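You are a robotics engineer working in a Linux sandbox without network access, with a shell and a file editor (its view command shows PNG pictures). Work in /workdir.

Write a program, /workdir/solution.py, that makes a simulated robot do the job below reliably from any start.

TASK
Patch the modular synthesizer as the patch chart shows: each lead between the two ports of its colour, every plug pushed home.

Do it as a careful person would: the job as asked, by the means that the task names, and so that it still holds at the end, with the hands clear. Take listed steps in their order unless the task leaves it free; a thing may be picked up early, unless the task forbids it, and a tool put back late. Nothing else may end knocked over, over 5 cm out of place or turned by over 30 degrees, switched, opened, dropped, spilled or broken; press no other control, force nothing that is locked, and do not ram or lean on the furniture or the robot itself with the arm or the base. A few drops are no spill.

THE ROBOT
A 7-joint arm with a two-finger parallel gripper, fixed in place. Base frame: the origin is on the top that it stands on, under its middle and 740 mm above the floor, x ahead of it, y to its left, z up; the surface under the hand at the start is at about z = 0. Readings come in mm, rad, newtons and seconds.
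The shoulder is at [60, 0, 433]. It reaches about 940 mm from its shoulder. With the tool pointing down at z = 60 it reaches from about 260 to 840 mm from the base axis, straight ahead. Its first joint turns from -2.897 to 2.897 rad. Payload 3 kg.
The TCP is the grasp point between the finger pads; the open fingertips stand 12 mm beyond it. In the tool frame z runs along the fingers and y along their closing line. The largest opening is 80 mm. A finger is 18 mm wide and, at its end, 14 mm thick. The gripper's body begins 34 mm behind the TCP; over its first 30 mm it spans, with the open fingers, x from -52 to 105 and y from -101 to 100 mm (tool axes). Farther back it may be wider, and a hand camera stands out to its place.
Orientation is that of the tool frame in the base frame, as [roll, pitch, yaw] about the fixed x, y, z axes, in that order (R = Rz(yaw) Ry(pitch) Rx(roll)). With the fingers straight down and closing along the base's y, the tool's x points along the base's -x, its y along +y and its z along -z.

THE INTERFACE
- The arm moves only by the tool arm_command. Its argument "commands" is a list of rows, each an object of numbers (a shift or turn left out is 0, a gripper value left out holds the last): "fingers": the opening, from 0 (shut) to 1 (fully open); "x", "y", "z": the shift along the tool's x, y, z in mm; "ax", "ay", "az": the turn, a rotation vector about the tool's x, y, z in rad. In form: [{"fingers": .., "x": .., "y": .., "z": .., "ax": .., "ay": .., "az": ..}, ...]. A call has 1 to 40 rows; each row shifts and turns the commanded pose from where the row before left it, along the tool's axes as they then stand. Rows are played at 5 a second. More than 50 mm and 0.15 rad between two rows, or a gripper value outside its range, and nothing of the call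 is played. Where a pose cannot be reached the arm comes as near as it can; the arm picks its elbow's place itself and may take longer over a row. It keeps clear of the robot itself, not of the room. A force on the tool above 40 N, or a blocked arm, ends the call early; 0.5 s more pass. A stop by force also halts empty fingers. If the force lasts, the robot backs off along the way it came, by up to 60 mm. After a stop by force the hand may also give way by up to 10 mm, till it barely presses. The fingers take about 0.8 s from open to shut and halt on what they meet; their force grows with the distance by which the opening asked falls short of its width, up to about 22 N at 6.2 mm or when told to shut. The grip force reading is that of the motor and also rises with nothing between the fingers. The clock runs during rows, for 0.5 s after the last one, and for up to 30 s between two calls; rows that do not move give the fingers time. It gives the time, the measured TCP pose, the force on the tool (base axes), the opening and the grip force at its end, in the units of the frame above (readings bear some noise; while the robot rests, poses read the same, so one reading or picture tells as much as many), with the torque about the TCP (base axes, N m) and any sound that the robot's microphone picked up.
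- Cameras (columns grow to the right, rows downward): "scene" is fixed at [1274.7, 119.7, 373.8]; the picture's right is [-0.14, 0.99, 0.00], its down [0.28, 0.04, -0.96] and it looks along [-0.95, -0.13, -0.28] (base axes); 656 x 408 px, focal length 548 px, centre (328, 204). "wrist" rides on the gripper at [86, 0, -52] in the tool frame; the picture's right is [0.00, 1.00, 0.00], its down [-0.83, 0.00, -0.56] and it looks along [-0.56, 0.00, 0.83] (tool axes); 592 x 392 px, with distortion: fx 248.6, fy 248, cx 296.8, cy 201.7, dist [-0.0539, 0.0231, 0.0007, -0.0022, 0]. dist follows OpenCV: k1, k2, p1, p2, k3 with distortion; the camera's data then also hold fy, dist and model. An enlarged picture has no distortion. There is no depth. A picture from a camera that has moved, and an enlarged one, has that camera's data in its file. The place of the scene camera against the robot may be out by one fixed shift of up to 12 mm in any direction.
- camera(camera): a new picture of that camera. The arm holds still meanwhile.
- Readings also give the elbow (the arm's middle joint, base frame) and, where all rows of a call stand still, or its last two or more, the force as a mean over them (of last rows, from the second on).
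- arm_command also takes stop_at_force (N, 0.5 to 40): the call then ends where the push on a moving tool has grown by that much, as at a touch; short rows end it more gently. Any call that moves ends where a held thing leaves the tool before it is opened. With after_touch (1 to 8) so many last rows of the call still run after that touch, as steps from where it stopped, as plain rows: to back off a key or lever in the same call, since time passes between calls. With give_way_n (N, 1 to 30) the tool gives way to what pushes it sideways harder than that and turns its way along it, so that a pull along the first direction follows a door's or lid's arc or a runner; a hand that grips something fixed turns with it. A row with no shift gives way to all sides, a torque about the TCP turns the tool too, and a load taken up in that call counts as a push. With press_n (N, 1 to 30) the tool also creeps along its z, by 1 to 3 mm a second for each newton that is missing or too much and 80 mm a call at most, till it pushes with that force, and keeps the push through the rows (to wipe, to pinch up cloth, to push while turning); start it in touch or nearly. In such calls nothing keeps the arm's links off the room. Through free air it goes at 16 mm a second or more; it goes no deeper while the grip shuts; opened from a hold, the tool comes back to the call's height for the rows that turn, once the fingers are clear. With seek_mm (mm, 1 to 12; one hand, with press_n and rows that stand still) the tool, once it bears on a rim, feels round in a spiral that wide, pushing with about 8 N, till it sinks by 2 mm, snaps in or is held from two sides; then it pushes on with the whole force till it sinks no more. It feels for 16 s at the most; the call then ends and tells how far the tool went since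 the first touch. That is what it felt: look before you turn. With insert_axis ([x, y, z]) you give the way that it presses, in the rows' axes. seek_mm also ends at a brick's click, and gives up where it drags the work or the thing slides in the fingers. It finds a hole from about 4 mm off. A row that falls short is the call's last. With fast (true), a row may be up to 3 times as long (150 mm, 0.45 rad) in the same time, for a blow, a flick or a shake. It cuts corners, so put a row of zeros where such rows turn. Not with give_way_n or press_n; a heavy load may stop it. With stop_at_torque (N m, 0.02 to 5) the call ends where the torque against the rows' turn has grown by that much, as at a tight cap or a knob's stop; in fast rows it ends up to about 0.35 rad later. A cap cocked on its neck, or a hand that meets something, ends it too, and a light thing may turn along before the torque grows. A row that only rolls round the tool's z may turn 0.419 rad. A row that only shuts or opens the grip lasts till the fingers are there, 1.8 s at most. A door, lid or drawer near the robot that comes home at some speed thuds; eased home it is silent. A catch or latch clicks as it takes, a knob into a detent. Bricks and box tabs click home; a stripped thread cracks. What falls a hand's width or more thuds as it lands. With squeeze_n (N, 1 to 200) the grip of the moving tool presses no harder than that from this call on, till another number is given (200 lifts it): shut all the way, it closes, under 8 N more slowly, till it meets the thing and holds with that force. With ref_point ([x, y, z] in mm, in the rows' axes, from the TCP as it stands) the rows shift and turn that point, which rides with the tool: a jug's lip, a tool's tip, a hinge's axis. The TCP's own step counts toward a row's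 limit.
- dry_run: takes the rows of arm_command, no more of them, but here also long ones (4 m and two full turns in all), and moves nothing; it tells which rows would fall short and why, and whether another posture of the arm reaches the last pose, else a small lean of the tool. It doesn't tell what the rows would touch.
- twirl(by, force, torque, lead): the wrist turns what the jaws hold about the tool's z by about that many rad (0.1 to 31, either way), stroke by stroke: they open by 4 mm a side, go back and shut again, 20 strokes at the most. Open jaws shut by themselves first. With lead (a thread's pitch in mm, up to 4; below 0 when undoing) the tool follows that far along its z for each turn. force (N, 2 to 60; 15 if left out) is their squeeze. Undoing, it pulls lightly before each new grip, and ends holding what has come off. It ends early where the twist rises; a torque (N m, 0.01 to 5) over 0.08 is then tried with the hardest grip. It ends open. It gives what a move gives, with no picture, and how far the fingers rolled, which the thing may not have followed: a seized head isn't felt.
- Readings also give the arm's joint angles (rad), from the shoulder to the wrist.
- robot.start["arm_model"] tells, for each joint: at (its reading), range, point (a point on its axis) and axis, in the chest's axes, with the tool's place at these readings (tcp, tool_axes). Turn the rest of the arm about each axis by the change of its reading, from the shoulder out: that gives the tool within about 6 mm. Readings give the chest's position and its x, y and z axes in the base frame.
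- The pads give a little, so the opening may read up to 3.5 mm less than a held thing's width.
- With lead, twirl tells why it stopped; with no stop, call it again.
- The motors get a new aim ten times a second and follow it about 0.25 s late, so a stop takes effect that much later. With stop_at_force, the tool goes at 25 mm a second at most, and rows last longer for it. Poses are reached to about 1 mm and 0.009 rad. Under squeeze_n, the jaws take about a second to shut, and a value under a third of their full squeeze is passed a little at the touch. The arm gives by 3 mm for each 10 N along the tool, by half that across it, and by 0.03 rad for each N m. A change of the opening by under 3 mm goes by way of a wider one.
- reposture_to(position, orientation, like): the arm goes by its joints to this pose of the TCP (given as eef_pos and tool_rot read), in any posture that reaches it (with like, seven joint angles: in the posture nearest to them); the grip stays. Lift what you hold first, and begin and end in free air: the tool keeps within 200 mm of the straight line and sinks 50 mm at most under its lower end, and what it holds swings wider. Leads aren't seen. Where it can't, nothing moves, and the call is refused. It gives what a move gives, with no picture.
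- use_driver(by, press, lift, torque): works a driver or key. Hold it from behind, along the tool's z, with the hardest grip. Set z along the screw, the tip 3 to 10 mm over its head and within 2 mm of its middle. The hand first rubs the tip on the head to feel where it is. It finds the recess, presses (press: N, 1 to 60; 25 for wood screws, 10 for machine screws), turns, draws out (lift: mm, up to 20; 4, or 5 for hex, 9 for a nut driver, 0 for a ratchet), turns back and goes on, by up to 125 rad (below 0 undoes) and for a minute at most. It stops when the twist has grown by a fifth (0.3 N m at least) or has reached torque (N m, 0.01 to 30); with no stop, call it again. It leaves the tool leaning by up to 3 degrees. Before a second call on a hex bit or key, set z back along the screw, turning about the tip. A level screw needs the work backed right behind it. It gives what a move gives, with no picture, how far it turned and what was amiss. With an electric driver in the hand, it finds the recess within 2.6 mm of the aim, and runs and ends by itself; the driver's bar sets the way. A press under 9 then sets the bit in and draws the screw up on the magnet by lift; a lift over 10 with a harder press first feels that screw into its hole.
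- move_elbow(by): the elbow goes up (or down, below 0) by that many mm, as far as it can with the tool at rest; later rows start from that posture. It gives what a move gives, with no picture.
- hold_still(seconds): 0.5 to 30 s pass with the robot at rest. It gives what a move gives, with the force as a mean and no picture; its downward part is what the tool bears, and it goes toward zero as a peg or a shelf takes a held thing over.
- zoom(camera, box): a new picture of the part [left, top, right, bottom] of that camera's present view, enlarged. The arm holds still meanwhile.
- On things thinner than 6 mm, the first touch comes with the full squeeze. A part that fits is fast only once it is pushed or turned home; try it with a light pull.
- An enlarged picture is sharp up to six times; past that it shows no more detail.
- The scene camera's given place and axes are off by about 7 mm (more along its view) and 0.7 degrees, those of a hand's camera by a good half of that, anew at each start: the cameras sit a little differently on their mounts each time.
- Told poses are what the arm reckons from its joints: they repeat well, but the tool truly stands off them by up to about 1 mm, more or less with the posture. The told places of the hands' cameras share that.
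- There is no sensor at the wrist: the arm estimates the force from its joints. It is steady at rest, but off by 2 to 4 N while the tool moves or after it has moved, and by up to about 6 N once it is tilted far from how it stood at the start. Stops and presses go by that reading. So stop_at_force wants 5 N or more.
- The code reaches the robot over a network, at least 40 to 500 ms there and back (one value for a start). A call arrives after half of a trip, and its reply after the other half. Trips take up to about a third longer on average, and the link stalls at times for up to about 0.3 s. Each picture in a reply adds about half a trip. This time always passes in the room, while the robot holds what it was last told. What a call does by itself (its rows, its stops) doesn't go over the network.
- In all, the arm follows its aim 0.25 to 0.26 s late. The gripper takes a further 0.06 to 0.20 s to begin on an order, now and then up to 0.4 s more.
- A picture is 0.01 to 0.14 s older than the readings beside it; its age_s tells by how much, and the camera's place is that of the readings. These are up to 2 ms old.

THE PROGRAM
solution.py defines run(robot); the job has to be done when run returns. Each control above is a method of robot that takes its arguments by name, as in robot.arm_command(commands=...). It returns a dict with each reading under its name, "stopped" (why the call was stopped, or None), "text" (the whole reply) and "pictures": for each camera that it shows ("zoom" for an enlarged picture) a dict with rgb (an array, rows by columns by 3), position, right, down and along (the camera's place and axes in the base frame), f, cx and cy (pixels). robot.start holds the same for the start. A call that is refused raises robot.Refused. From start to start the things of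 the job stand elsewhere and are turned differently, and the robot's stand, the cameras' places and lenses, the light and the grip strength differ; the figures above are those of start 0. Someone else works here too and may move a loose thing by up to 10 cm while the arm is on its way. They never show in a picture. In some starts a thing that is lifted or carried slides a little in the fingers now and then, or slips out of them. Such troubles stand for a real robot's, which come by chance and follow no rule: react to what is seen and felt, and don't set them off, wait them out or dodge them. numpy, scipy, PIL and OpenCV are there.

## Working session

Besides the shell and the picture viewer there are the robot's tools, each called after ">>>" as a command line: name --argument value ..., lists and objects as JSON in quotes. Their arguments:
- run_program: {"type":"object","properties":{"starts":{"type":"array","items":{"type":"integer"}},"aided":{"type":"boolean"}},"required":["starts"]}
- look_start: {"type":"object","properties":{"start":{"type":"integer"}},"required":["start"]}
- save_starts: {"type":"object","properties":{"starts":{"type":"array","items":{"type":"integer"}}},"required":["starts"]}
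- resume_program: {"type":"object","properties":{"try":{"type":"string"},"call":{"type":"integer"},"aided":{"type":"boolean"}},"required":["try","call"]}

Start 0 reads:
clock: 0.0
eef_pos: [462.8, -307.1, 314.7]
tool_rot: [-3.141, 0.0, 3.141]
ft_force: [0.0, 0.0, 0.0]
wrist_torque: [0.0, 0.0, 0.0]
gripper_width: 80.1
gripper_force: 0.0
joint angles: [-0.642, 0.042, -0.009, 2.347, 0.0, 0.752, -0.651]
elbow: [136.0, -58.2, 745.1]
chest position: [-0.0, 0.0, 432.9]
chest axes: [[1.0, -0.0004, 0.0], [0.0004, 1.0, 0.0], [0.0, 0.0, 1.0]]
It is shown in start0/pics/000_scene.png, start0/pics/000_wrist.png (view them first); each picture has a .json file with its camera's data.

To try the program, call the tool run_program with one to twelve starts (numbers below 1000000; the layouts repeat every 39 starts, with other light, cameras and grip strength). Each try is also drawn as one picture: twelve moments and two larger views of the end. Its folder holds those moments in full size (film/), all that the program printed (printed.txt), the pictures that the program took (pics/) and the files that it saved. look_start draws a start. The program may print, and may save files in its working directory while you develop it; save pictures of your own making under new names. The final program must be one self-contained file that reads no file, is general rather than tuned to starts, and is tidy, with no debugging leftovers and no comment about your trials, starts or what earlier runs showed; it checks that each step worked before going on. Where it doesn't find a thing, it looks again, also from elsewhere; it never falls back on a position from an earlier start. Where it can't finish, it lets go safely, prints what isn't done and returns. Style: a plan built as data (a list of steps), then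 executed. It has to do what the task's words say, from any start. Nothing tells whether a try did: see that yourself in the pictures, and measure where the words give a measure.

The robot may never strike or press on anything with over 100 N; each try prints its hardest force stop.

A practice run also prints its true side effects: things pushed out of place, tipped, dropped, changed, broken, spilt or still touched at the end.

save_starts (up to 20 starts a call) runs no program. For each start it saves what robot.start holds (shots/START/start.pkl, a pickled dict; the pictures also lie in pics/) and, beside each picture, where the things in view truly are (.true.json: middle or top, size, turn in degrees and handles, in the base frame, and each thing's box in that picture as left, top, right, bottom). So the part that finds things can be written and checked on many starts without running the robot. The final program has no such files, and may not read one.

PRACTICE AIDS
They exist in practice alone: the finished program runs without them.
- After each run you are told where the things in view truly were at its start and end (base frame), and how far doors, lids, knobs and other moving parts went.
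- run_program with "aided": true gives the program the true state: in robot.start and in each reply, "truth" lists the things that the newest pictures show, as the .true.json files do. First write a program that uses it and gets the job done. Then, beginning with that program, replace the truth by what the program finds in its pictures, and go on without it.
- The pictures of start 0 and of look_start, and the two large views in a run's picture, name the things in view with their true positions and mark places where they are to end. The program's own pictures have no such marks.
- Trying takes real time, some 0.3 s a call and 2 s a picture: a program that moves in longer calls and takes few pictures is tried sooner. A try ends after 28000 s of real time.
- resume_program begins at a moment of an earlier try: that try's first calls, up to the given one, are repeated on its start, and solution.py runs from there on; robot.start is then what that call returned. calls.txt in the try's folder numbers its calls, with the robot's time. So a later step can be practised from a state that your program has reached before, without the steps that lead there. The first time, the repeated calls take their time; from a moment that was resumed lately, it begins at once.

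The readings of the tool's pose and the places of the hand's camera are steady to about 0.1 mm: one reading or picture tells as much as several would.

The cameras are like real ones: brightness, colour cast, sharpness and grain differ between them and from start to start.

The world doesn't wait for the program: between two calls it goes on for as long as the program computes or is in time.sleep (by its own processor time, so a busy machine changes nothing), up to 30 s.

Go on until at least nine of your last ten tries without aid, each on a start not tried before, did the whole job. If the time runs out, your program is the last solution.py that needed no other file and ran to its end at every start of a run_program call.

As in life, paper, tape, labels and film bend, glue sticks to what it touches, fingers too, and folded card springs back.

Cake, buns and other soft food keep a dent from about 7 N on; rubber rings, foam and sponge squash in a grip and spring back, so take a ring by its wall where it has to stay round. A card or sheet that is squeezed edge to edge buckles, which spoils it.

```bash
cd /workdir; ls -laR . | head -50; cat start0/pics/*.json; nproc; free -g; python3 -c "import cv2, scipy, numpy; print(cv2.__version__, scipy.__version__, numpy.__version__)"
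```

```text
.:
total 16
drwxr-xr-x  4 agent agent 4096 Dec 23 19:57 .
drwxr-xr-x 22 root  root  4096 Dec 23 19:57 ..
drwxr-xr-x  2 agent agent 4096 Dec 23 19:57 pics
drwxr-xr-x  3 agent agent 4096 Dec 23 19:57 start0

./pics:
total 8
drwxr-xr-x 2 agent agent 4096 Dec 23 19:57 .
drwxr-xr-x 4 agent agent 4096 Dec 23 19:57 ..

./start0:
total 12
drwxr-xr-x 3 agent agent 4096 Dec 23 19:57 .
drwxr-xr-x 4 agent agent 4096 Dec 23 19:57 ..
drwxr-xr-x 2 agent agent 4096 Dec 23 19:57 pics

./start0/pics:
total 764
drwxr-xr-x 2 agent agent   4096 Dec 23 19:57 .
drwxr-xr-x 3 agent agent   4096 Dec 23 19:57 ..
-rw-r--r-- 1 agent agent    195 Jan  1  1970 000_scene.json
-rw-r--r-- 1 agent agent 404604 Jan  1  1970 000_scene.png
-rw-r--r-- 1 agent agent    270 Jan  1  1970 000_wrist.json
-rw-r--r-- 1 agent agent 358558 Jan  1  1970 000_wrist.png
{"position": [1274.7, 119.7, 373.8], "right": [-0.1375, 0.9905, 0.0], "down": [0.275, 0.0382, -0.9607], "along": [-0.9516, -0.1321, -0.2776], "f": 548.1, "cx": 328.0, "cy": 204.0, "age_s": 0.039}{"position": [375.7, -306.3, 366.4], "right": [0.0, 1.0, -0.0004], "down": [0.8267, 0.0002, 0.5627], "along": [0.5627, -0.0004, -0.8267], "f": 248.6, "cx": 296.8, "cy": 201.7, "fy": 248.0, "dist": [-0.0539, 0.0231, 0.0007, -0.0022, 0], "model": "radial", "age_s": 0.046}2
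               total        used        free      shared  buff/cache   available
Mem:               3           0           3           0           0           3
Swap:              0           0           0
4.12.0 1.16.1 2.3.5
```

View /workdir/start0/pics/000_scene.png

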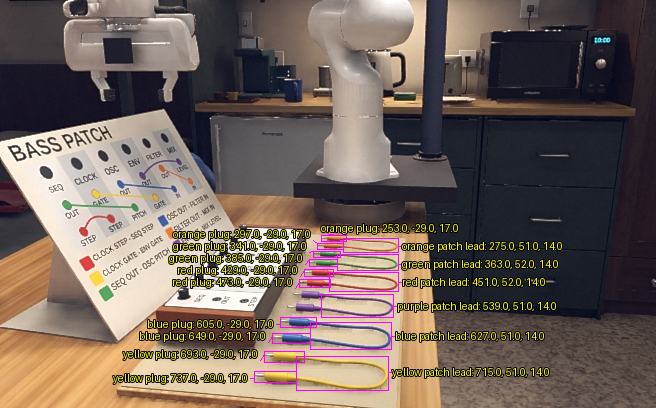

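View /workdir/start0/pics/000_wrist.png

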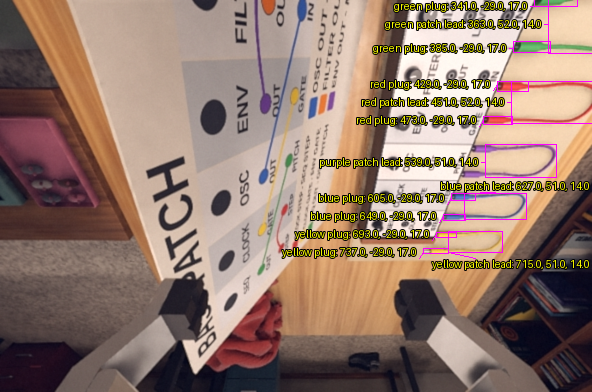

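>>> save_starts --starts '[0,1,2,3,4,5,6,7,8,9,10,11,12,13,14,15,16,17,18,19]'

```text
shots/0: start.pkl, pics/000_scene.true.json, pics/000_wrist.true.json
shots/1: start.pkl, pics/000_scene.true.json, pics/000_wrist.true.json
shots/2: start.pkl, pics/000_scene.true.json, pics/000_wrist.true.json
shots/3: start.pkl, pics/000_scene.true.json, pics/000_wrist.true.json
shots/4: start.pkl, pics/000_scene.true.json, pics/000_wrist.true.json
shots/5: start.pkl, pics/000_scene.true.json, pics/000_wrist.true.json
shots/6: start.pkl, pics/000_scene.true.json, pics/000_wrist.true.json
shots/7: start.pkl, pics/000_scene.true.json, pics/000_wrist.true.json
shots/8: start.pkl, pics/000_scene.true.json, pics/000_wrist.true.json
shots/9: start.pkl, pics/000_scene.true.json, pics/000_wrist.true.json
shots/10: start.pkl, pics/000_scene.true.json, pics/000_wrist.true.json
shots/11: start.pkl, pics/000_scene.true.json, pics/000_wrist.true.json
shots/12: start.pkl, pics/000_scene.true.json, pics/000_wrist.true.json
shots/13: start.pkl, pics/000_scene.true.json, pics/000_wrist.true.json
shots/14: start.pkl, pics/000_scene.true.json, pics/000_wrist.true.json
shots/15: start.pkl, pics/000_scene.true.json, pics/000_wrist.true.json
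shots/16: start.pkl, pics/000_scene.true.json, pics/000_wrist.true.json
shots/17: start.pkl, pics/000_scene.true.json, pics/000_wrist.true.json
shots/18: start.pkl, pics/000_scene.true.json, pics/000_wrist.true.json
shots/19: start.pkl, pics/000_scene.true.json, pics/000_wrist.true.json
```

>>> look_start --start 1

```text
clock: 0.0
eef_pos: [312.9, -277.5, 363.2]
tool_rot: [-3.14, 0.001, -3.136]
ft_force: [0.0, 0.0, 0.0]
wrist_torque: [0.0, 0.0, 0.0]
gripper_width: 80.0
gripper_force: 0.1
joint angles: [-0.829, -0.44, -0.002, 2.71, -0.002, 0.871, -0.836]
elbow: [19.1, 44.0, 753.8]
chest position: [0.1, -0.0, 433.0]
chest axes: [[1.0, 0.0, 0.0], [0.0, 1.0, 0.0], [0.0, 0.0, 1.0]]
pictures: runs/002_start1/pics/000_scene.png, runs/002_start1/pics/000_wrist.png
```

```bash
cd /workdir; ls shots/0 shots/0/pics; cat shots/0/pics/000_scene.true.json; echo; cat shots/0/pics/000_wrist.true.json; python3 -c "
import pickle
d=pickle.load(open('shots/0/start.pkl','rb'))
for k,v in d.items():
    if k!='pictures': print(k, v)
for k,v in d['pictures'].items():
    print(k,{a:(b if a!='rgb' else b.shape) for a,b in v.items()})
"
```

```text
shots/0:
pics
start.pkl

shots/0/pics:
000_scene.json
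000_scene.png
000_scene.true.json
000_wrist.json
000_wrist.png
000_wrist.true.json
{"time_s": 0.0, "things": [{"name": "red patch lead", "centre": [451.0, 52.0, 14.0], "corners": [[429.0, -6.0, 16.0], [473.0, -6.0, 16.0], [470.0, 95.0, 13.0], [438.0, 96.0, 13.0]], "top_z": 16.0, "box": [329, 272, 398, 291]}, {"name": "red plug", "centre": [473.0, -29.0, 17.0], "size": [11.0, 11.0, 50.0], "yaw": 180.0, "tilt": 90, "foot_top_z": [11.0, 22.0], "box": [299, 279, 330, 287]}, {"name": "red plug", "centre": [429.0, -29.0, 17.0], "size": [11.0, 11.0, 50.0], "yaw": -180.0, "tilt": 90, "foot_top_z": [11.0, 22.0], "box": [304, 269, 333, 276]}, {"name": "yellow patch lead", "centre": [715.0, 51.0, 14.0], "corners": [[693.0, -6.0, 16.0], [737.0, -6.0, 16.0], [734.0, 89.0, 13.0], [699.0, 92.0, 13.0]], "top_z": 16.0, "box": [296, 356, 388, 390]}, {"name": "yellow plug", "centre": [737.0, -29.0, 17.0], "size": [11.0, 11.0, 50.0], "yaw": 180.0, "tilt": 90, "foot_top_z": [11.0, 22.0], "box": [254, 371, 296, 382]}, {"name": "yellow plug", "centre": [693.0, -29.0, 17.0], "size": [11.0, 11.0, 50.0], "yaw": -180.0, "tilt": 90, "foot_top_z": [11.0, 22.0], "box": [264, 351, 304, 362]}, {"name": "green patch lead", "centre": [363.0, 52.0, 14.0], "corners": [[341.0, -6.0, 16.0], [385.0, -6.0, 16.0], [381.0, 94.0, 13.0], [348.0, 91.0, 13.0]], "top_z": 16.0, "box": [337, 254, 398, 270]}, {"name": "green plug", "centre": [385.0, -29.0, 17.0], "size": [11.0, 11.0, 50.0], "yaw": 180.0, "tilt": 90, "foot_top_z": [11.0, 22.0], "box": [309, 259, 337, 266]}, {"name": "green plug", "centre": [341.0, -29.0, 17.0], "size": [11.0, 11.0, 50.0], "yaw": -180.0, "tilt": 90, "foot_top_z": [11.0, 22.0], "box": [313, 251, 340, 257]}, {"name": "blue patch lead", "centre": [627.0, 51.0, 14.0], "corners": [[605.0, -6.0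, 16.0], [649.0, -6.0, 16.0], [645.0, 94.0, 13.0], [611.0, 92.0, 13.0]], "top_z": 16.0, "box": [310, 322, 391, 349]}, {"name": "blue plug", "centre": [649.0, -29.0, 17.0], "size": [11.0, 11.0, 50.0], "yaw": 180.0, "tilt": 90, "foot_top_z": [11.0, 22.0], "box": [272, 333, 310, 343]}, {"name": "blue plug", "centre": [605.0, -29.0, 17.0], "size": [11.0, 11.0, 50.0], "yaw": -180.0, "tilt": 90, "foot_top_z": [11.0, 22.0], "box": [280, 317, 316, 327]}, {"name": "orange patch lead", "centre": [275.0, 51.0, 14.0], "corners": [[253.0, -6.0, 16.0], [297.0, -6.0, 16.0], [294.0, 89.0, 13.0], [259.0, 93.0, 13.0]], "top_z": 16.0, "box": [343, 238, 398, 252]}, {"name": "orange plug", "centre": [297.0, -29.0, 17.0], "size": [11.0, 11.0, 50.0], "yaw": 180.0, "tilt": 90, "foot_top_z": [11.0, 22.0], "box": [317, 243, 343, 249]}, {"name": "orange plug", "centre": [253.0, -29.0, 17.0], "size": [11.0, 11.0, 50.0], "yaw": -180.0, "tilt": 90, "foot_top_z": [11.0, 22.0], "box": [321, 235, 346, 241]}, {"name": "purple patch lead", "centre": [539.0, 51.0, 14.0], "corners": [[517.0, -6.0, 16.0], [561.0, -6.0, 16.0], [558.0, 89.0, 13.0], [523.0, 92.0, 13.0]], "top_z": 16.0, "box": [321, 294, 393, 317]}]}
{"time_s": 0.0, "things": [{"name": "red patch lead", "centre": [451.0, 52.0, 14.0], "corners": [[429.0, -6.0, 16.0], [473.0, -6.0, 16.0], [470.0, 95.0, 13.0], [438.0, 96.0, 13.0]], "top_z": 16.0, "box": [511, 81, 600, 123]}, {"name": "red plug", "centre": [473.0, -29.0, 17.0], "size": [11.0, 11.0, 50.0], "yaw": 180.0, "tilt": 90, "foot_top_z": [11.0, 22.0], "box": [483, 116, 512, 124]}, {"name": "red plug", "centre": [429.0, -29.0, 17.0], "size": [11.0, 11.0, 50.0], "yaw": -180.0, "tilt": 90, "foot_top_z": [11.0, 22.0], "box": [497, 81, 528, 91]}, {"name": "yellow patch lead", "centre": [715.0, 51.0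, 14.0], "corners": [[693.0, -6.0, 16.0], [737.0, -6.0, 16.0], [734.0, 89.0, 13.0], [699.0, 92.0, 13.0]], "top_z": 16.0, "box": [448, 231, 502, 252]}, {"name": "yellow plug", "centre": [737.0, -29.0, 17.0], "size": [11.0, 11.0, 50.0], "yaw": 180.0, "tilt": 90, "foot_top_z": [11.0, 22.0], "box": [423, 248, 448, 253]}, {"name": "yellow plug", "centre": [693.0, -29.0, 17.0], "size": [11.0, 11.0, 50.0], "yaw": -180.0, "tilt": 90, "foot_top_z": [11.0, 22.0], "box": [436, 232, 456, 237]}, {"name": "green patch lead", "centre": [363.0, 52.0, 14.0], "corners": [[341.0, -6.0, 16.0], [385.0, -6.0, 16.0], [381.0, 94.0, 13.0], [348.0, 91.0, 13.0]], "top_z": 16.0, "box": [548, -7, 612, 53]}, {"name": "green plug", "centre": [385.0, -29.0, 17.0], "size": [11.0, 11.0, 50.0], "yaw": 180.0, "tilt": 90, "foot_top_z": [11.0, 22.0], "box": [513, 41, 550, 52]}, {"name": "green plug", "centre": [341.0, -29.0, 17.0], "size": [11.0, 11.0, 50.0], "yaw": -180.0, "tilt": 90, "foot_top_z": [11.0, 22.0], "box": [534, -4, 577, 6]}, {"name": "blue patch lead", "centre": [627.0, 51.0, 14.0], "corners": [[605.0, -6.0, 16.0], [649.0, -6.0, 16.0], [645.0, 94.0, 13.0], [611.0, 92.0, 13.0]], "top_z": 16.0, "box": [464, 193, 526, 219]}, {"name": "blue plug", "centre": [649.0, -29.0, 17.0], "size": [11.0, 11.0, 50.0], "yaw": 180.0, "tilt": 90, "foot_top_z": [11.0, 22.0], "box": [443, 214, 465, 220]}, {"name": "blue plug", "centre": [605.0, -29.0, 17.0], "size": [11.0, 11.0, 50.0], "yaw": -180.0, "tilt": 90, "foot_top_z": [11.0, 22.0], "box": [451, 193, 475, 200]}, {"name": "orange patch lead", "centre": [275.0, 51.0, 14.0], "corners": [[253.0, -6.0, 16.0], [297.0, -6.0, 16.0], [294.0, 89.0, 13.0], [259.0, 93.0, 13.0]], "top_z": 16.0}, {"name": "orange plug", "centre": [297.0, -29.0, 17.0], "size": [11.0, 11.0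, 50.0], "yaw": 180.0, "tilt": 90, "foot_top_z": [11.0, 22.0]}, {"name": "orange plug", "centre": [253.0, -29.0, 17.0], "size": [11.0, 11.0, 50.0], "yaw": -180.0, "tilt": 90, "foot_top_z": [11.0, 22.0]}, {"name": "purple patch lead", "centre": [539.0, 51.0, 14.0], "corners": [[517.0, -6.0, 16.0], [561.0, -6.0, 16.0], [558.0, 89.0, 13.0], [523.0, 92.0, 13.0]], "top_z": 16.0, "box": [485, 144, 556, 177]}]}stopped None
text clock: 0.0
eef_pos: [462.8, -307.1, 314.7]
tool_rot: [-3.141, 0.0, 3.141]
ft_force: [0.0, 0.0, 0.0]
wrist_torque: [0.0, 0.0, 0.0]
gripper_width: 80.1
gripper_force: 0.0
joint angles: [-0.642, 0.042, -0.009, 2.347, 0.0, 0.752, -0.651]
elbow: [136.0, -58.2, 745.1]
chest position: [-0.0, 0.0, 432.9]
chest axes: [[1.0, -0.0004, 0.0], [0.0004, 1.0, 0.0], [0.0, 0.0, 1.0]]
clock 0.0
eef_pos [462.8, -307.1, 314.7]
tool_rot [-3.141, 0.0, 3.141]
ft_force [0.0, 0.0, 0.0]
wrist_torque [0.0, 0.0, 0.0]
gripper_width 80.1
gripper_force 0.0
joint angles [-0.642, 0.042, -0.009, 2.347, 0.0, 0.752, -0.651]
elbow [136.0, -58.2, 745.1]
chest position [-0.0, 0.0, 432.9]
chest axes [[1.0, -0.0004, 0.0], [0.0004, 1.0, 0.0], [0.0, 0.0, 1.0]]
arm_model {'at': [-0.64246, 0.04136, -0.00855, 2.3466, 0.00017, 0.75311, -0.65118], 'range': [[-2.86234, 2.86234], [-1.72788, 1.72788], [-2.86234, 2.86234], [0.10472, 3.03687], [-2.86234, 2.86234], [-0.57596, 3.12414], [-3.64774, 2.07694]], 'point': [[60.0, 0.0, 0.0], [60.0, 0.0, 0.0], [70.5, -7.8, 315.8], [136.1, -57.8, 312.3], [392.8, -253.6, 88.7], [392.8, -253.6, 88.7], [462.9, -306.9, -18.2]], 'axis': [[0.0, 0.0, 1.0], [0.5992, 0.8006, 0.0], [0.0332, -0.0248, 0.9991], [0.606, 0.7954, -0.0004], [0.5441, -0.4149, -0.7293], [0.6062, 0.7953, -0.0002], [0.0002, -0.0004, -1.0]], 'slides': [False, False, False, False, False, False, False], 'tcp':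 [462.9, -307.0, -118.2], 'tool_axes': [[-1.0, 0.0001, -0.0002], [0.0001, 1.0, -0.0004], [0.0002, -0.0004, -1.0]]}
scene {'position': array([1274.7,  119.7,  373.8]), 'right': array([-0.1375,  0.9905,  0.    ]), 'down': array([ 0.275 ,  0.0382, -0.9607]), 'along': array([-0.9516, -0.1321, -0.2776]), 'f': 548.1, 'cx': 328.0, 'cy': 204.0, 'age_s': 0.039, 'rgb': (408, 656, 3)}
wrist {'position': array([ 375.7, -306.3,  366.4]), 'right': array([ 0.e+00,  1.e+00, -4.e-04]), 'down': array([8.267e-01, 2.000e-04, 5.627e-01]), 'along': array([ 5.627e-01, -4.000e-04, -8.267e-01]), 'f': 248.6, 'cx': 296.8, 'cy': 201.7, 'fy': 248.0, 'dist': array([-0.0539,  0.0231,  0.0007, -0.0022,  0.    ]), 'model': 'radial', 'age_s': 0.046, 'rgb': (392, 592, 3)}
```

```bash
cd /workdir; mkdir -p view; python3 -c "
import pickle, numpy as np, cv2
for g in range(2):
  ims=[]
  for s in range(g*9,g*9+9):
    d=pickle.load(open(f'shots/{s}/start.pkl','rb'))
    ims.append(d['pictures']['scene']['rgb'])
  im=np.vstack([np.hstack(ims[i*3:i*3+3]) for i in range(3)])
  cv2.imwrite(f'view/scenes{g}.png',im[:,:,::-1])
  ims=[]
  for s in range(g*9,g*9+9):
    d=pickle.load(open(f'shots/{s}/start.pkl','rb'))
    ims.append(d['pictures']['wrist']['rgb'])
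  im=np.vstack([np.hstack(ims[i*3:i*3+3]) for i in range(3)])
  cv2.imwrite(f'view/wrists{g}.png',im[:,:,::-1])
"
```

```text
(no output)
```

View /workdir/view/scenes0.png

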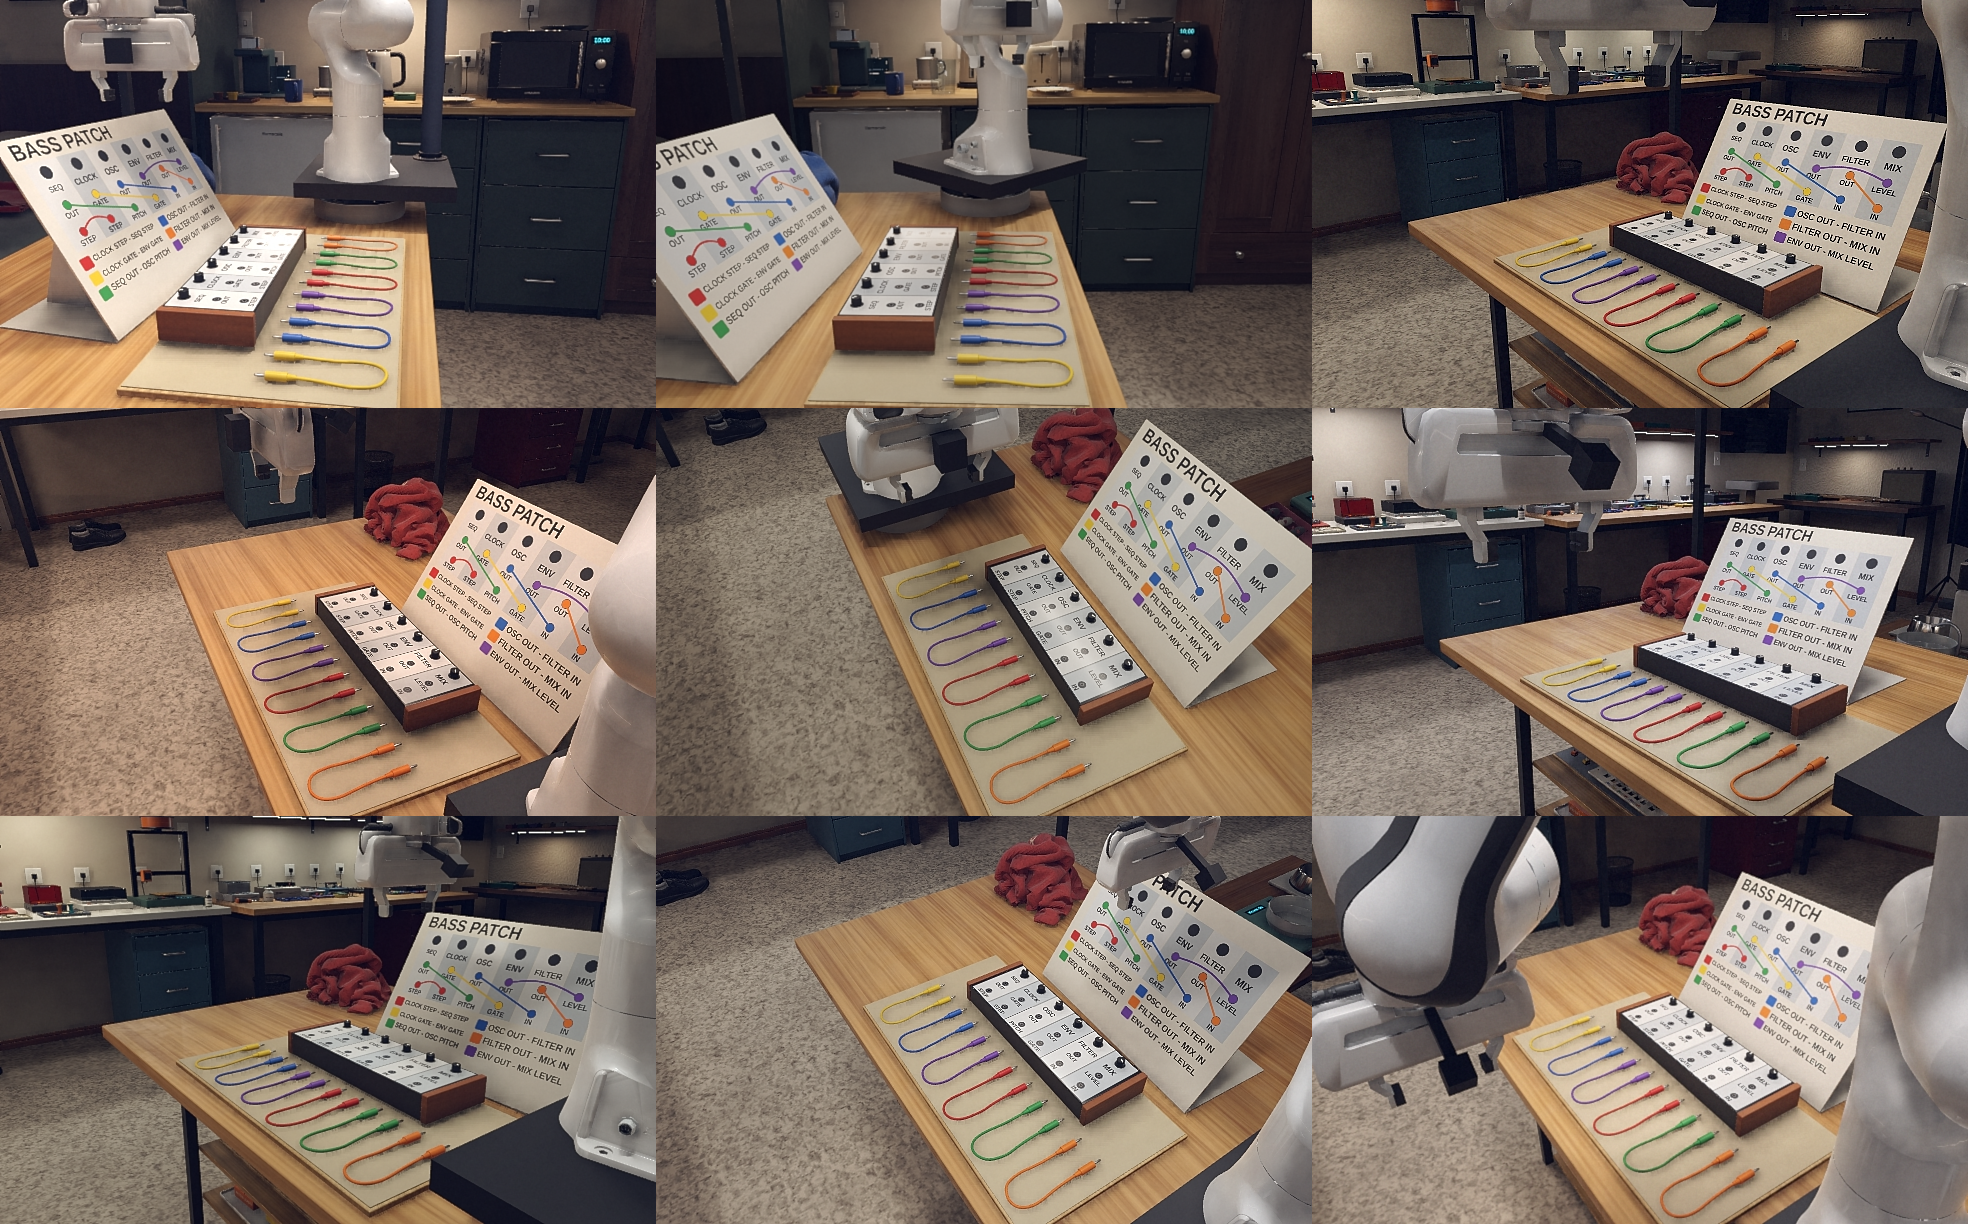

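View /workdir/view/wrists0.png

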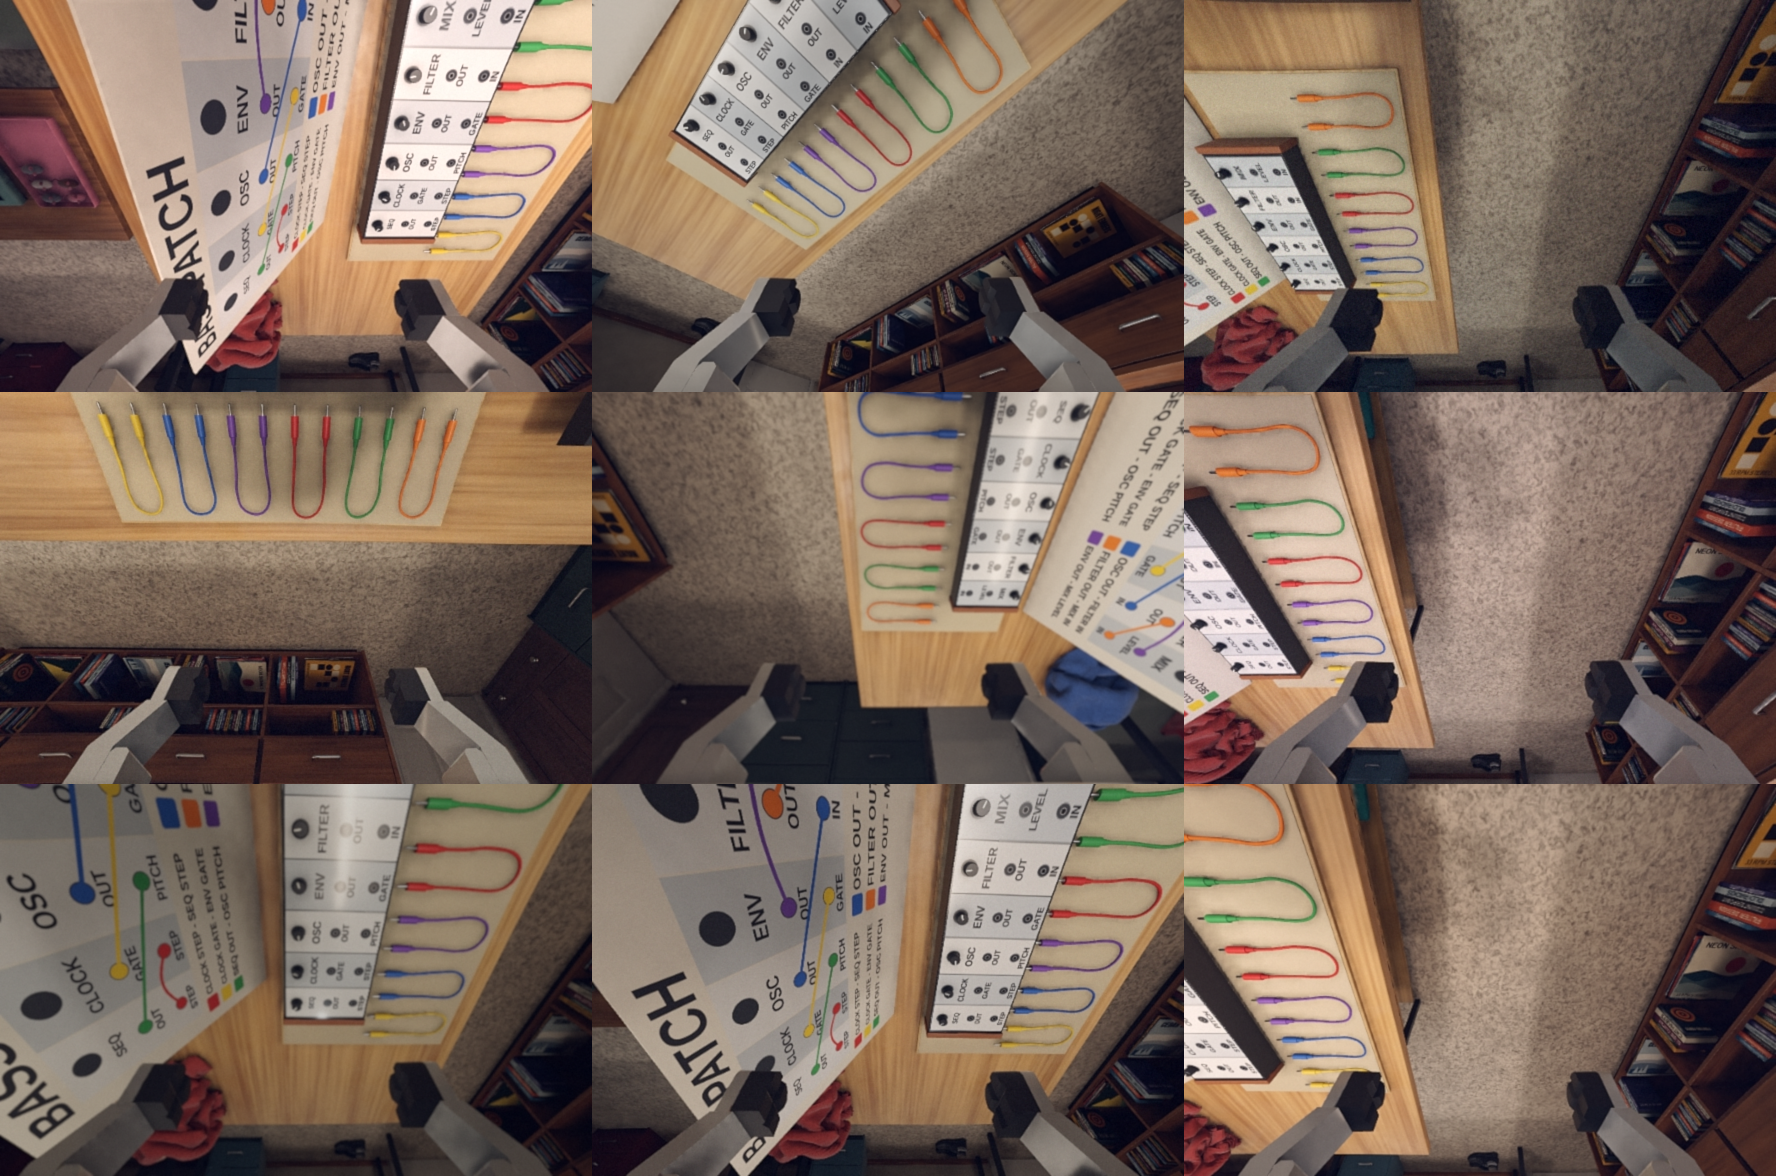

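>>> save_starts --starts '[20,21,22,23,24,25,26,27,28,29,30,31,32,33,34,35,36,37,38,39]'

```text
shots/20: start.pkl, pics/000_scene.true.json, pics/000_wrist.true.json
shots/21: start.pkl, pics/000_scene.true.json, pics/000_wrist.true.json
shots/22: start.pkl, pics/000_scene.true.json, pics/000_wrist.true.json
shots/23: start.pkl, pics/000_scene.true.json, pics/000_wrist.true.json
shots/24: start.pkl, pics/000_scene.true.json, pics/000_wrist.true.json
shots/25: start.pkl, pics/000_scene.true.json, pics/000_wrist.true.json
shots/26: start.pkl, pics/000_scene.true.json, pics/000_wrist.true.json
shots/27: start.pkl, pics/000_scene.true.json, pics/000_wrist.true.json
shots/28: start.pkl, pics/000_scene.true.json, pics/000_wrist.true.json
shots/29: start.pkl, pics/000_scene.true.json, pics/000_wrist.true.json
shots/30: start.pkl, pics/000_scene.true.json, pics/000_wrist.true.json
shots/31: start.pkl, pics/000_scene.true.json, pics/000_wrist.true.json
shots/32: start.pkl, pics/000_scene.true.json, pics/000_wrist.true.json
shots/33: start.pkl, pics/000_scene.true.json, pics/000_wrist.true.json
shots/34: start.pkl, pics/000_scene.true.json, pics/000_wrist.true.json
shots/35: start.pkl, pics/000_scene.true.json, pics/000_wrist.true.json
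shots/36: start.pkl, pics/000_scene.true.json, pics/000_wrist.true.json
shots/37: start.pkl, pics/000_scene.true.json, pics/000_wrist.true.json
shots/38: start.pkl, pics/000_scene.true.json, pics/000_wrist.true.json
shots/39: start.pkl, pics/000_scene.true.json, pics/000_wrist.true.json
```

View /workdir/view/scenes1.png

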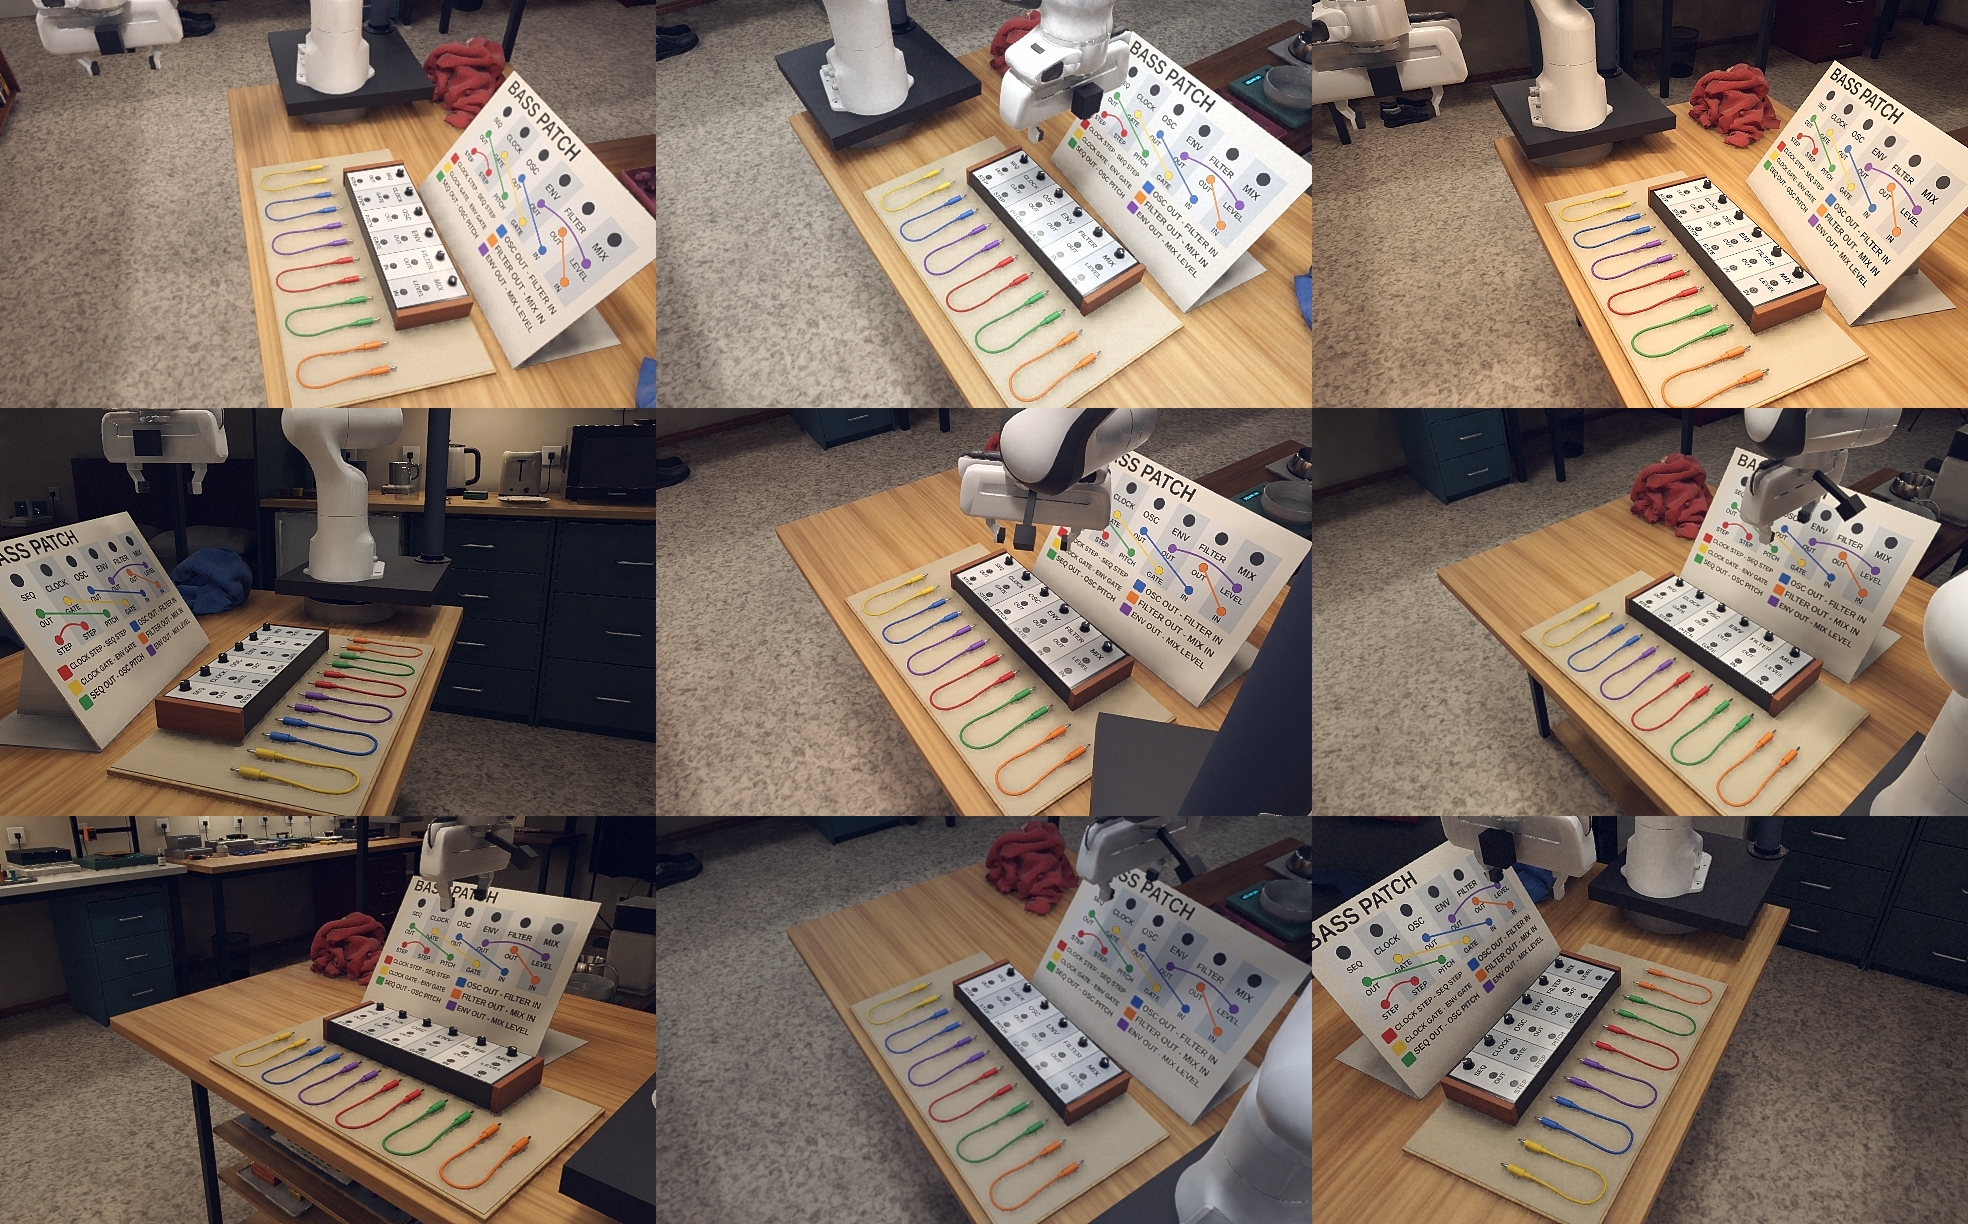

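```bash
cd /workdir; python3 -c "
import pickle, json, numpy as np
for s in range(40):
    d=pickle.load(open(f'shots/{s}/start.pkl','rb'))
    T={}
    names=set()
    for c in ('scene','wrist'):
        t=json.load(open(f'shots/{s}/pics/000_{c}.true.json'))
        for th in t['things']:
            T[(th['name'],tuple(th['centre']))]=th; names.add(th['name'])
    L={th['name'].split()[0]:th for th in T.values() if 'lead' in th['name']}
    P=[th for th in T.values() if 'plug' in th['name']]
    print(s,d['eef_pos'],np.round(d['tool_rot'],2),'yaw',sorted(set(round(p['yaw']) for p in P)),'z',set(p['centre'][2] for p in P), ' '.join(f'{k[0]}:{int(v[\"centre\"][0])},{int(v[\"centre\"][1])}' for k,v in sorted(L.items(),key=lambda kv:kv[1]['centre'][0])), [n for n in names if 'plug' not in n and 'lead' not in n])
"
python3 -c "
import pickle, numpy as np, cv2
ims=[]
for s in range(18,38):
    d=pickle.load(open(f'shots/{s}/start.pkl','rb'))
    ims.append(cv2.resize(d['pictures']['scene']['rgb'],None,fx=0.75,fy=0.75,interpolation=cv2.INTER_AREA))
im=np.vstack([np.hstack(ims[i*4:i*4+4]) for i in range(5)])
cv2.imwrite(f'view/scenes2.png',im[:,:,::-1])
"
```

```text
0 [462.8, -307.1, 314.7] [-3.14  0.    3.14] yaw [-180, 180] z {17.0} o:275,51 g:363,52 r:451,52 p:539,51 b:627,51 y:715,51 []
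1 [312.9, -277.5, 363.2] [-3.14  0.   -3.14] yaw [133] z {17.0} o:257,-152 g:317,-217 r:377,-281 p:436,-346 b:496,-410 y:556,-475 []
2 [270.0, 288.6, 364.4] [ 3.14  0.   -3.14] yaw [180] z {17.0} o:278,107 g:366,107 r:454,108 p:542,107 b:630,107 y:718,107 []
3 [223.9, -458.6, 371.4] [ 3.14  0.   -3.14] yaw [90] z {17.0} y:209,-706 b:210,-618 p:210,-530 r:212,-442 g:212,-354 o:212,-266 []
4 [476.2, -67.8, 373.7] [ 3.14  0.   -3.14] yaw [-1] z {17.0} y:283,-62 b:371,-64 p:459,-66 r:547,-68 g:635,-70 o:723,-71 []
5 [335.4, 421.6, 318.7] [ 3.14  0.   -3.14] yaw [-179] z {17.0} o:270,161 g:358,163 r:446,165 p:534,166 b:622,168 y:710,169 []
6 [482.3, -75.1, 297.8] [3.14 0.   3.14] yaw [179] z {17.0} o:274,166 g:363,165 r:450,164 p:538,161 b:626,160 y:714,158 []
7 [459.6, -153.9, 306.3] [3.14 0.   3.14] yaw [179] z {17.0} o:287,168 g:376,166 r:464,165 p:551,163 b:639,162 y:727,160 []
8 [375.4, 307.2, 270.9] [3.14 0.   3.14] yaw [-180, 180] z {17.0} o:275,51 g:363,52 r:451,52 p:539,51 b:627,51 y:715,51 []
9 [317.5, -407.1, 328.5] [ 3.14  0.   -3.14] yaw [1] z {17.0} y:297,-168 b:385,-167 p:473,-166 r:561,-165 g:649,-164 o:737,-162 []
10 [516.2, 116.5, 288.1] [ 3.14  0.   -3.14] yaw [0] z {17.0} y:280,-54 b:368,-55 p:456,-55 r:544,-55 g:632,-55 o:720,-55 []
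11 [361.4, -344.5, 306.7] [ 3.14  0.   -3.14] yaw [0] z {17.0} y:289,-66 b:376,-66 p:465,-67 r:552,-68 g:640,-68 o:729,-68 []
12 [484.1, -153.4, 327.8] [3.14 0.   3.14] yaw [-180] z {17.0} o:268,174 g:357,174 r:444,174 p:532,174 b:620,174 y:708,174 []
13 [300.2, 339.8, 271.6] [3.14 0.   3.14] yaw [-134] z {17.0} o:89,306 g:150,370 r:211,433 p:272,496 b:334,560 y:395,623 []
14 [442.1, -182.2, 276.2] [3.14 0.   3.14] yaw [-178] z {17.0} o:282,55 g:371,57 r:459,60 p:546,62 b:634,65 y:722,67 []
15 [470.3, -84.8, 284.1] [-3.14  0.   -3.14] yaw [179] z {17.0} o:268,175 g:357,174 r:445,172 p:532,170 b:621,168 y:708,167 []
16 [451.5, -143.8, 320.4] [-3.14  0.    3.14] yaw [180] z {17.0} o:269,179 g:357,178 r:445,178 p:533,177 b:621,177 y:709,176 []
17 [516.0, -6.9, 338.4] [-3.14  0.   -3.14] yaw [-180, 180] z {17.0} o:275,152 g:363,152 r:451,152 p:539,152 b:627,152 y:715,152 []
18 [413.5, 348.4, 349.1] [3.14 0.   3.14] yaw [-179] z {17.0} o:283,158 g:372,159 r:460,160 p:547,160 b:635,161 y:723,162 []
19 [469.2, -122.3, 318.8] [-3.14  0.   -3.14] yaw [-1] z {17.0} y:282,-65 b:370,-66 p:458,-67 r:546,-69 g:634,-70 o:722,-71 []
20 [200.7, 379.9, 298.8] [ 3.14  0.   -3.14] yaw [-136] z {16.0} o:43,353 g:106,415 r:168,477 p:231,538 b:294,600 y:357,661 []
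21 [217.2, 511.7, 336.7] [ 3.14  0.   -3.14] yaw [-133] z {16.0} o:47,343 g:108,408 r:168,472 p:229,535 b:289,599 y:350,663 []
22 [324.9, 371.2, 277.3] [-3.14  0.   -3.14] yaw [179] z {17.0} o:281,159 g:370,158 r:458,157 p:545,155 b:634,154 y:721,153 []
23 [386.7, 363.5, 288.7] [-3.14  0.   -3.14] yaw [-136] z {17.0} o:73,310 g:137,371 r:200,432 p:264,492 b:328,553 y:391,614 []
24 [458.0, 70.5, 371.2] [3.14 0.   3.14] yaw [-179] z {17.0} o:229,115 g:318,118 r:406,120 p:493,121 b:582,123 y:669,125 []
25 [479.5, 49.9, 295.3] [3.14 0.   3.14] yaw [-178] z {17.0} o:280,59 g:368,61 r:456,64 p:543,66 b:632,69 y:719,72 []
26 [494.0, 147.4, 358.7] [3.14 0.   3.14] yaw [-180, 180] z {17.0} o:275,101 g:364,102 r:451,102 p:539,101 b:627,101 y:715,101 []
27 [400.9, 306.8, 267.2] [ 3.14  0.   -3.14] yaw [-134] z {16.0} o:49,336 g:110,400 r:170,463 p:232,526 b:293,590 y:353,653 []
28 [493.4, 212.2, 311.4] [-3.14  0.    3.14] yaw [179] z {17.0} o:284,162 g:372,160 r:460,159 p:548,157 b:636,156 y:724,154 []
29 [514.6, 4.3, 324.0] [-3.14  0.    3.14] yaw [-179] z {17.0} o:268,55 g:357,57 r:445,58 p:532,59 b:620,60 y:708,61 []
30 [392.6, 279.6, 266.9] [-3.14  0.    3.14] yaw [-135] z {16.0} o:52,337 g:115,400 r:176,462 p:239,523 b:301,586 y:363,648 []
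31 [472.3, -38.6, 315.4] [3.14 0.   3.14] yaw [179] z {17.0} o:281,122 g:370,122 r:457,121 p:545,119 b:633,119 y:721,117 []
32 [541.0, 99.9, 291.5] [-3.14  0.    3.14] yaw [179] z {17.0} o:272,159 g:360,158 r:448,157 p:536,156 b:624,155 y:712,153 []
33 [399.3, 349.2, 301.2] [ 3.14  0.   -3.14] yaw [-180, 180] z {17.0} o:277,258 g:365,258 r:453,258 p:541,258 b:629,258 y:717,258 []
34 [485.1, 0.0, 313.7] [-3.14  0.    3.14] yaw [-180, 180] z {17.0} o:275,102 g:363,102 r:451,102 p:539,102 b:627,102 y:715,102 []
35 [313.4, -337.1, 325.8] [-3.14  0.    3.14] yaw [137] z {17.0} o:311,-85 g:376,-145 r:440,-205 p:504,-266 b:568,-326 y:632,-386 []
36 [534.2, 46.1, 345.9] [3.14 0.   3.14] yaw [-179] z {17.0} o:275,58 g:363,60 r:451,63 p:539,64 b:627,67 y:715,69 []
37 [468.3, 126.3, 322.6] [-3.14  0.   -3.14] yaw [179] z {17.0} o:270,109 g:359,108 r:447,107 p:534,106 b:622,105 y:710,104 []
38 [484.2, 28.8, 266.3] [ 3.14  0.   -3.14] yaw [134] z {17.0} o:282,-51 g:344,-114 r:406,-177 p:466,-240 b:528,-303 y:589,-367 []
39 [523.7, 107.5, 309.3] [-3.14  0.   -3.14] yaw [-180, 180] z {17.0} o:275,51 g:363,52 r:451,52 p:539,51 b:627,51 y:715,51 []
```

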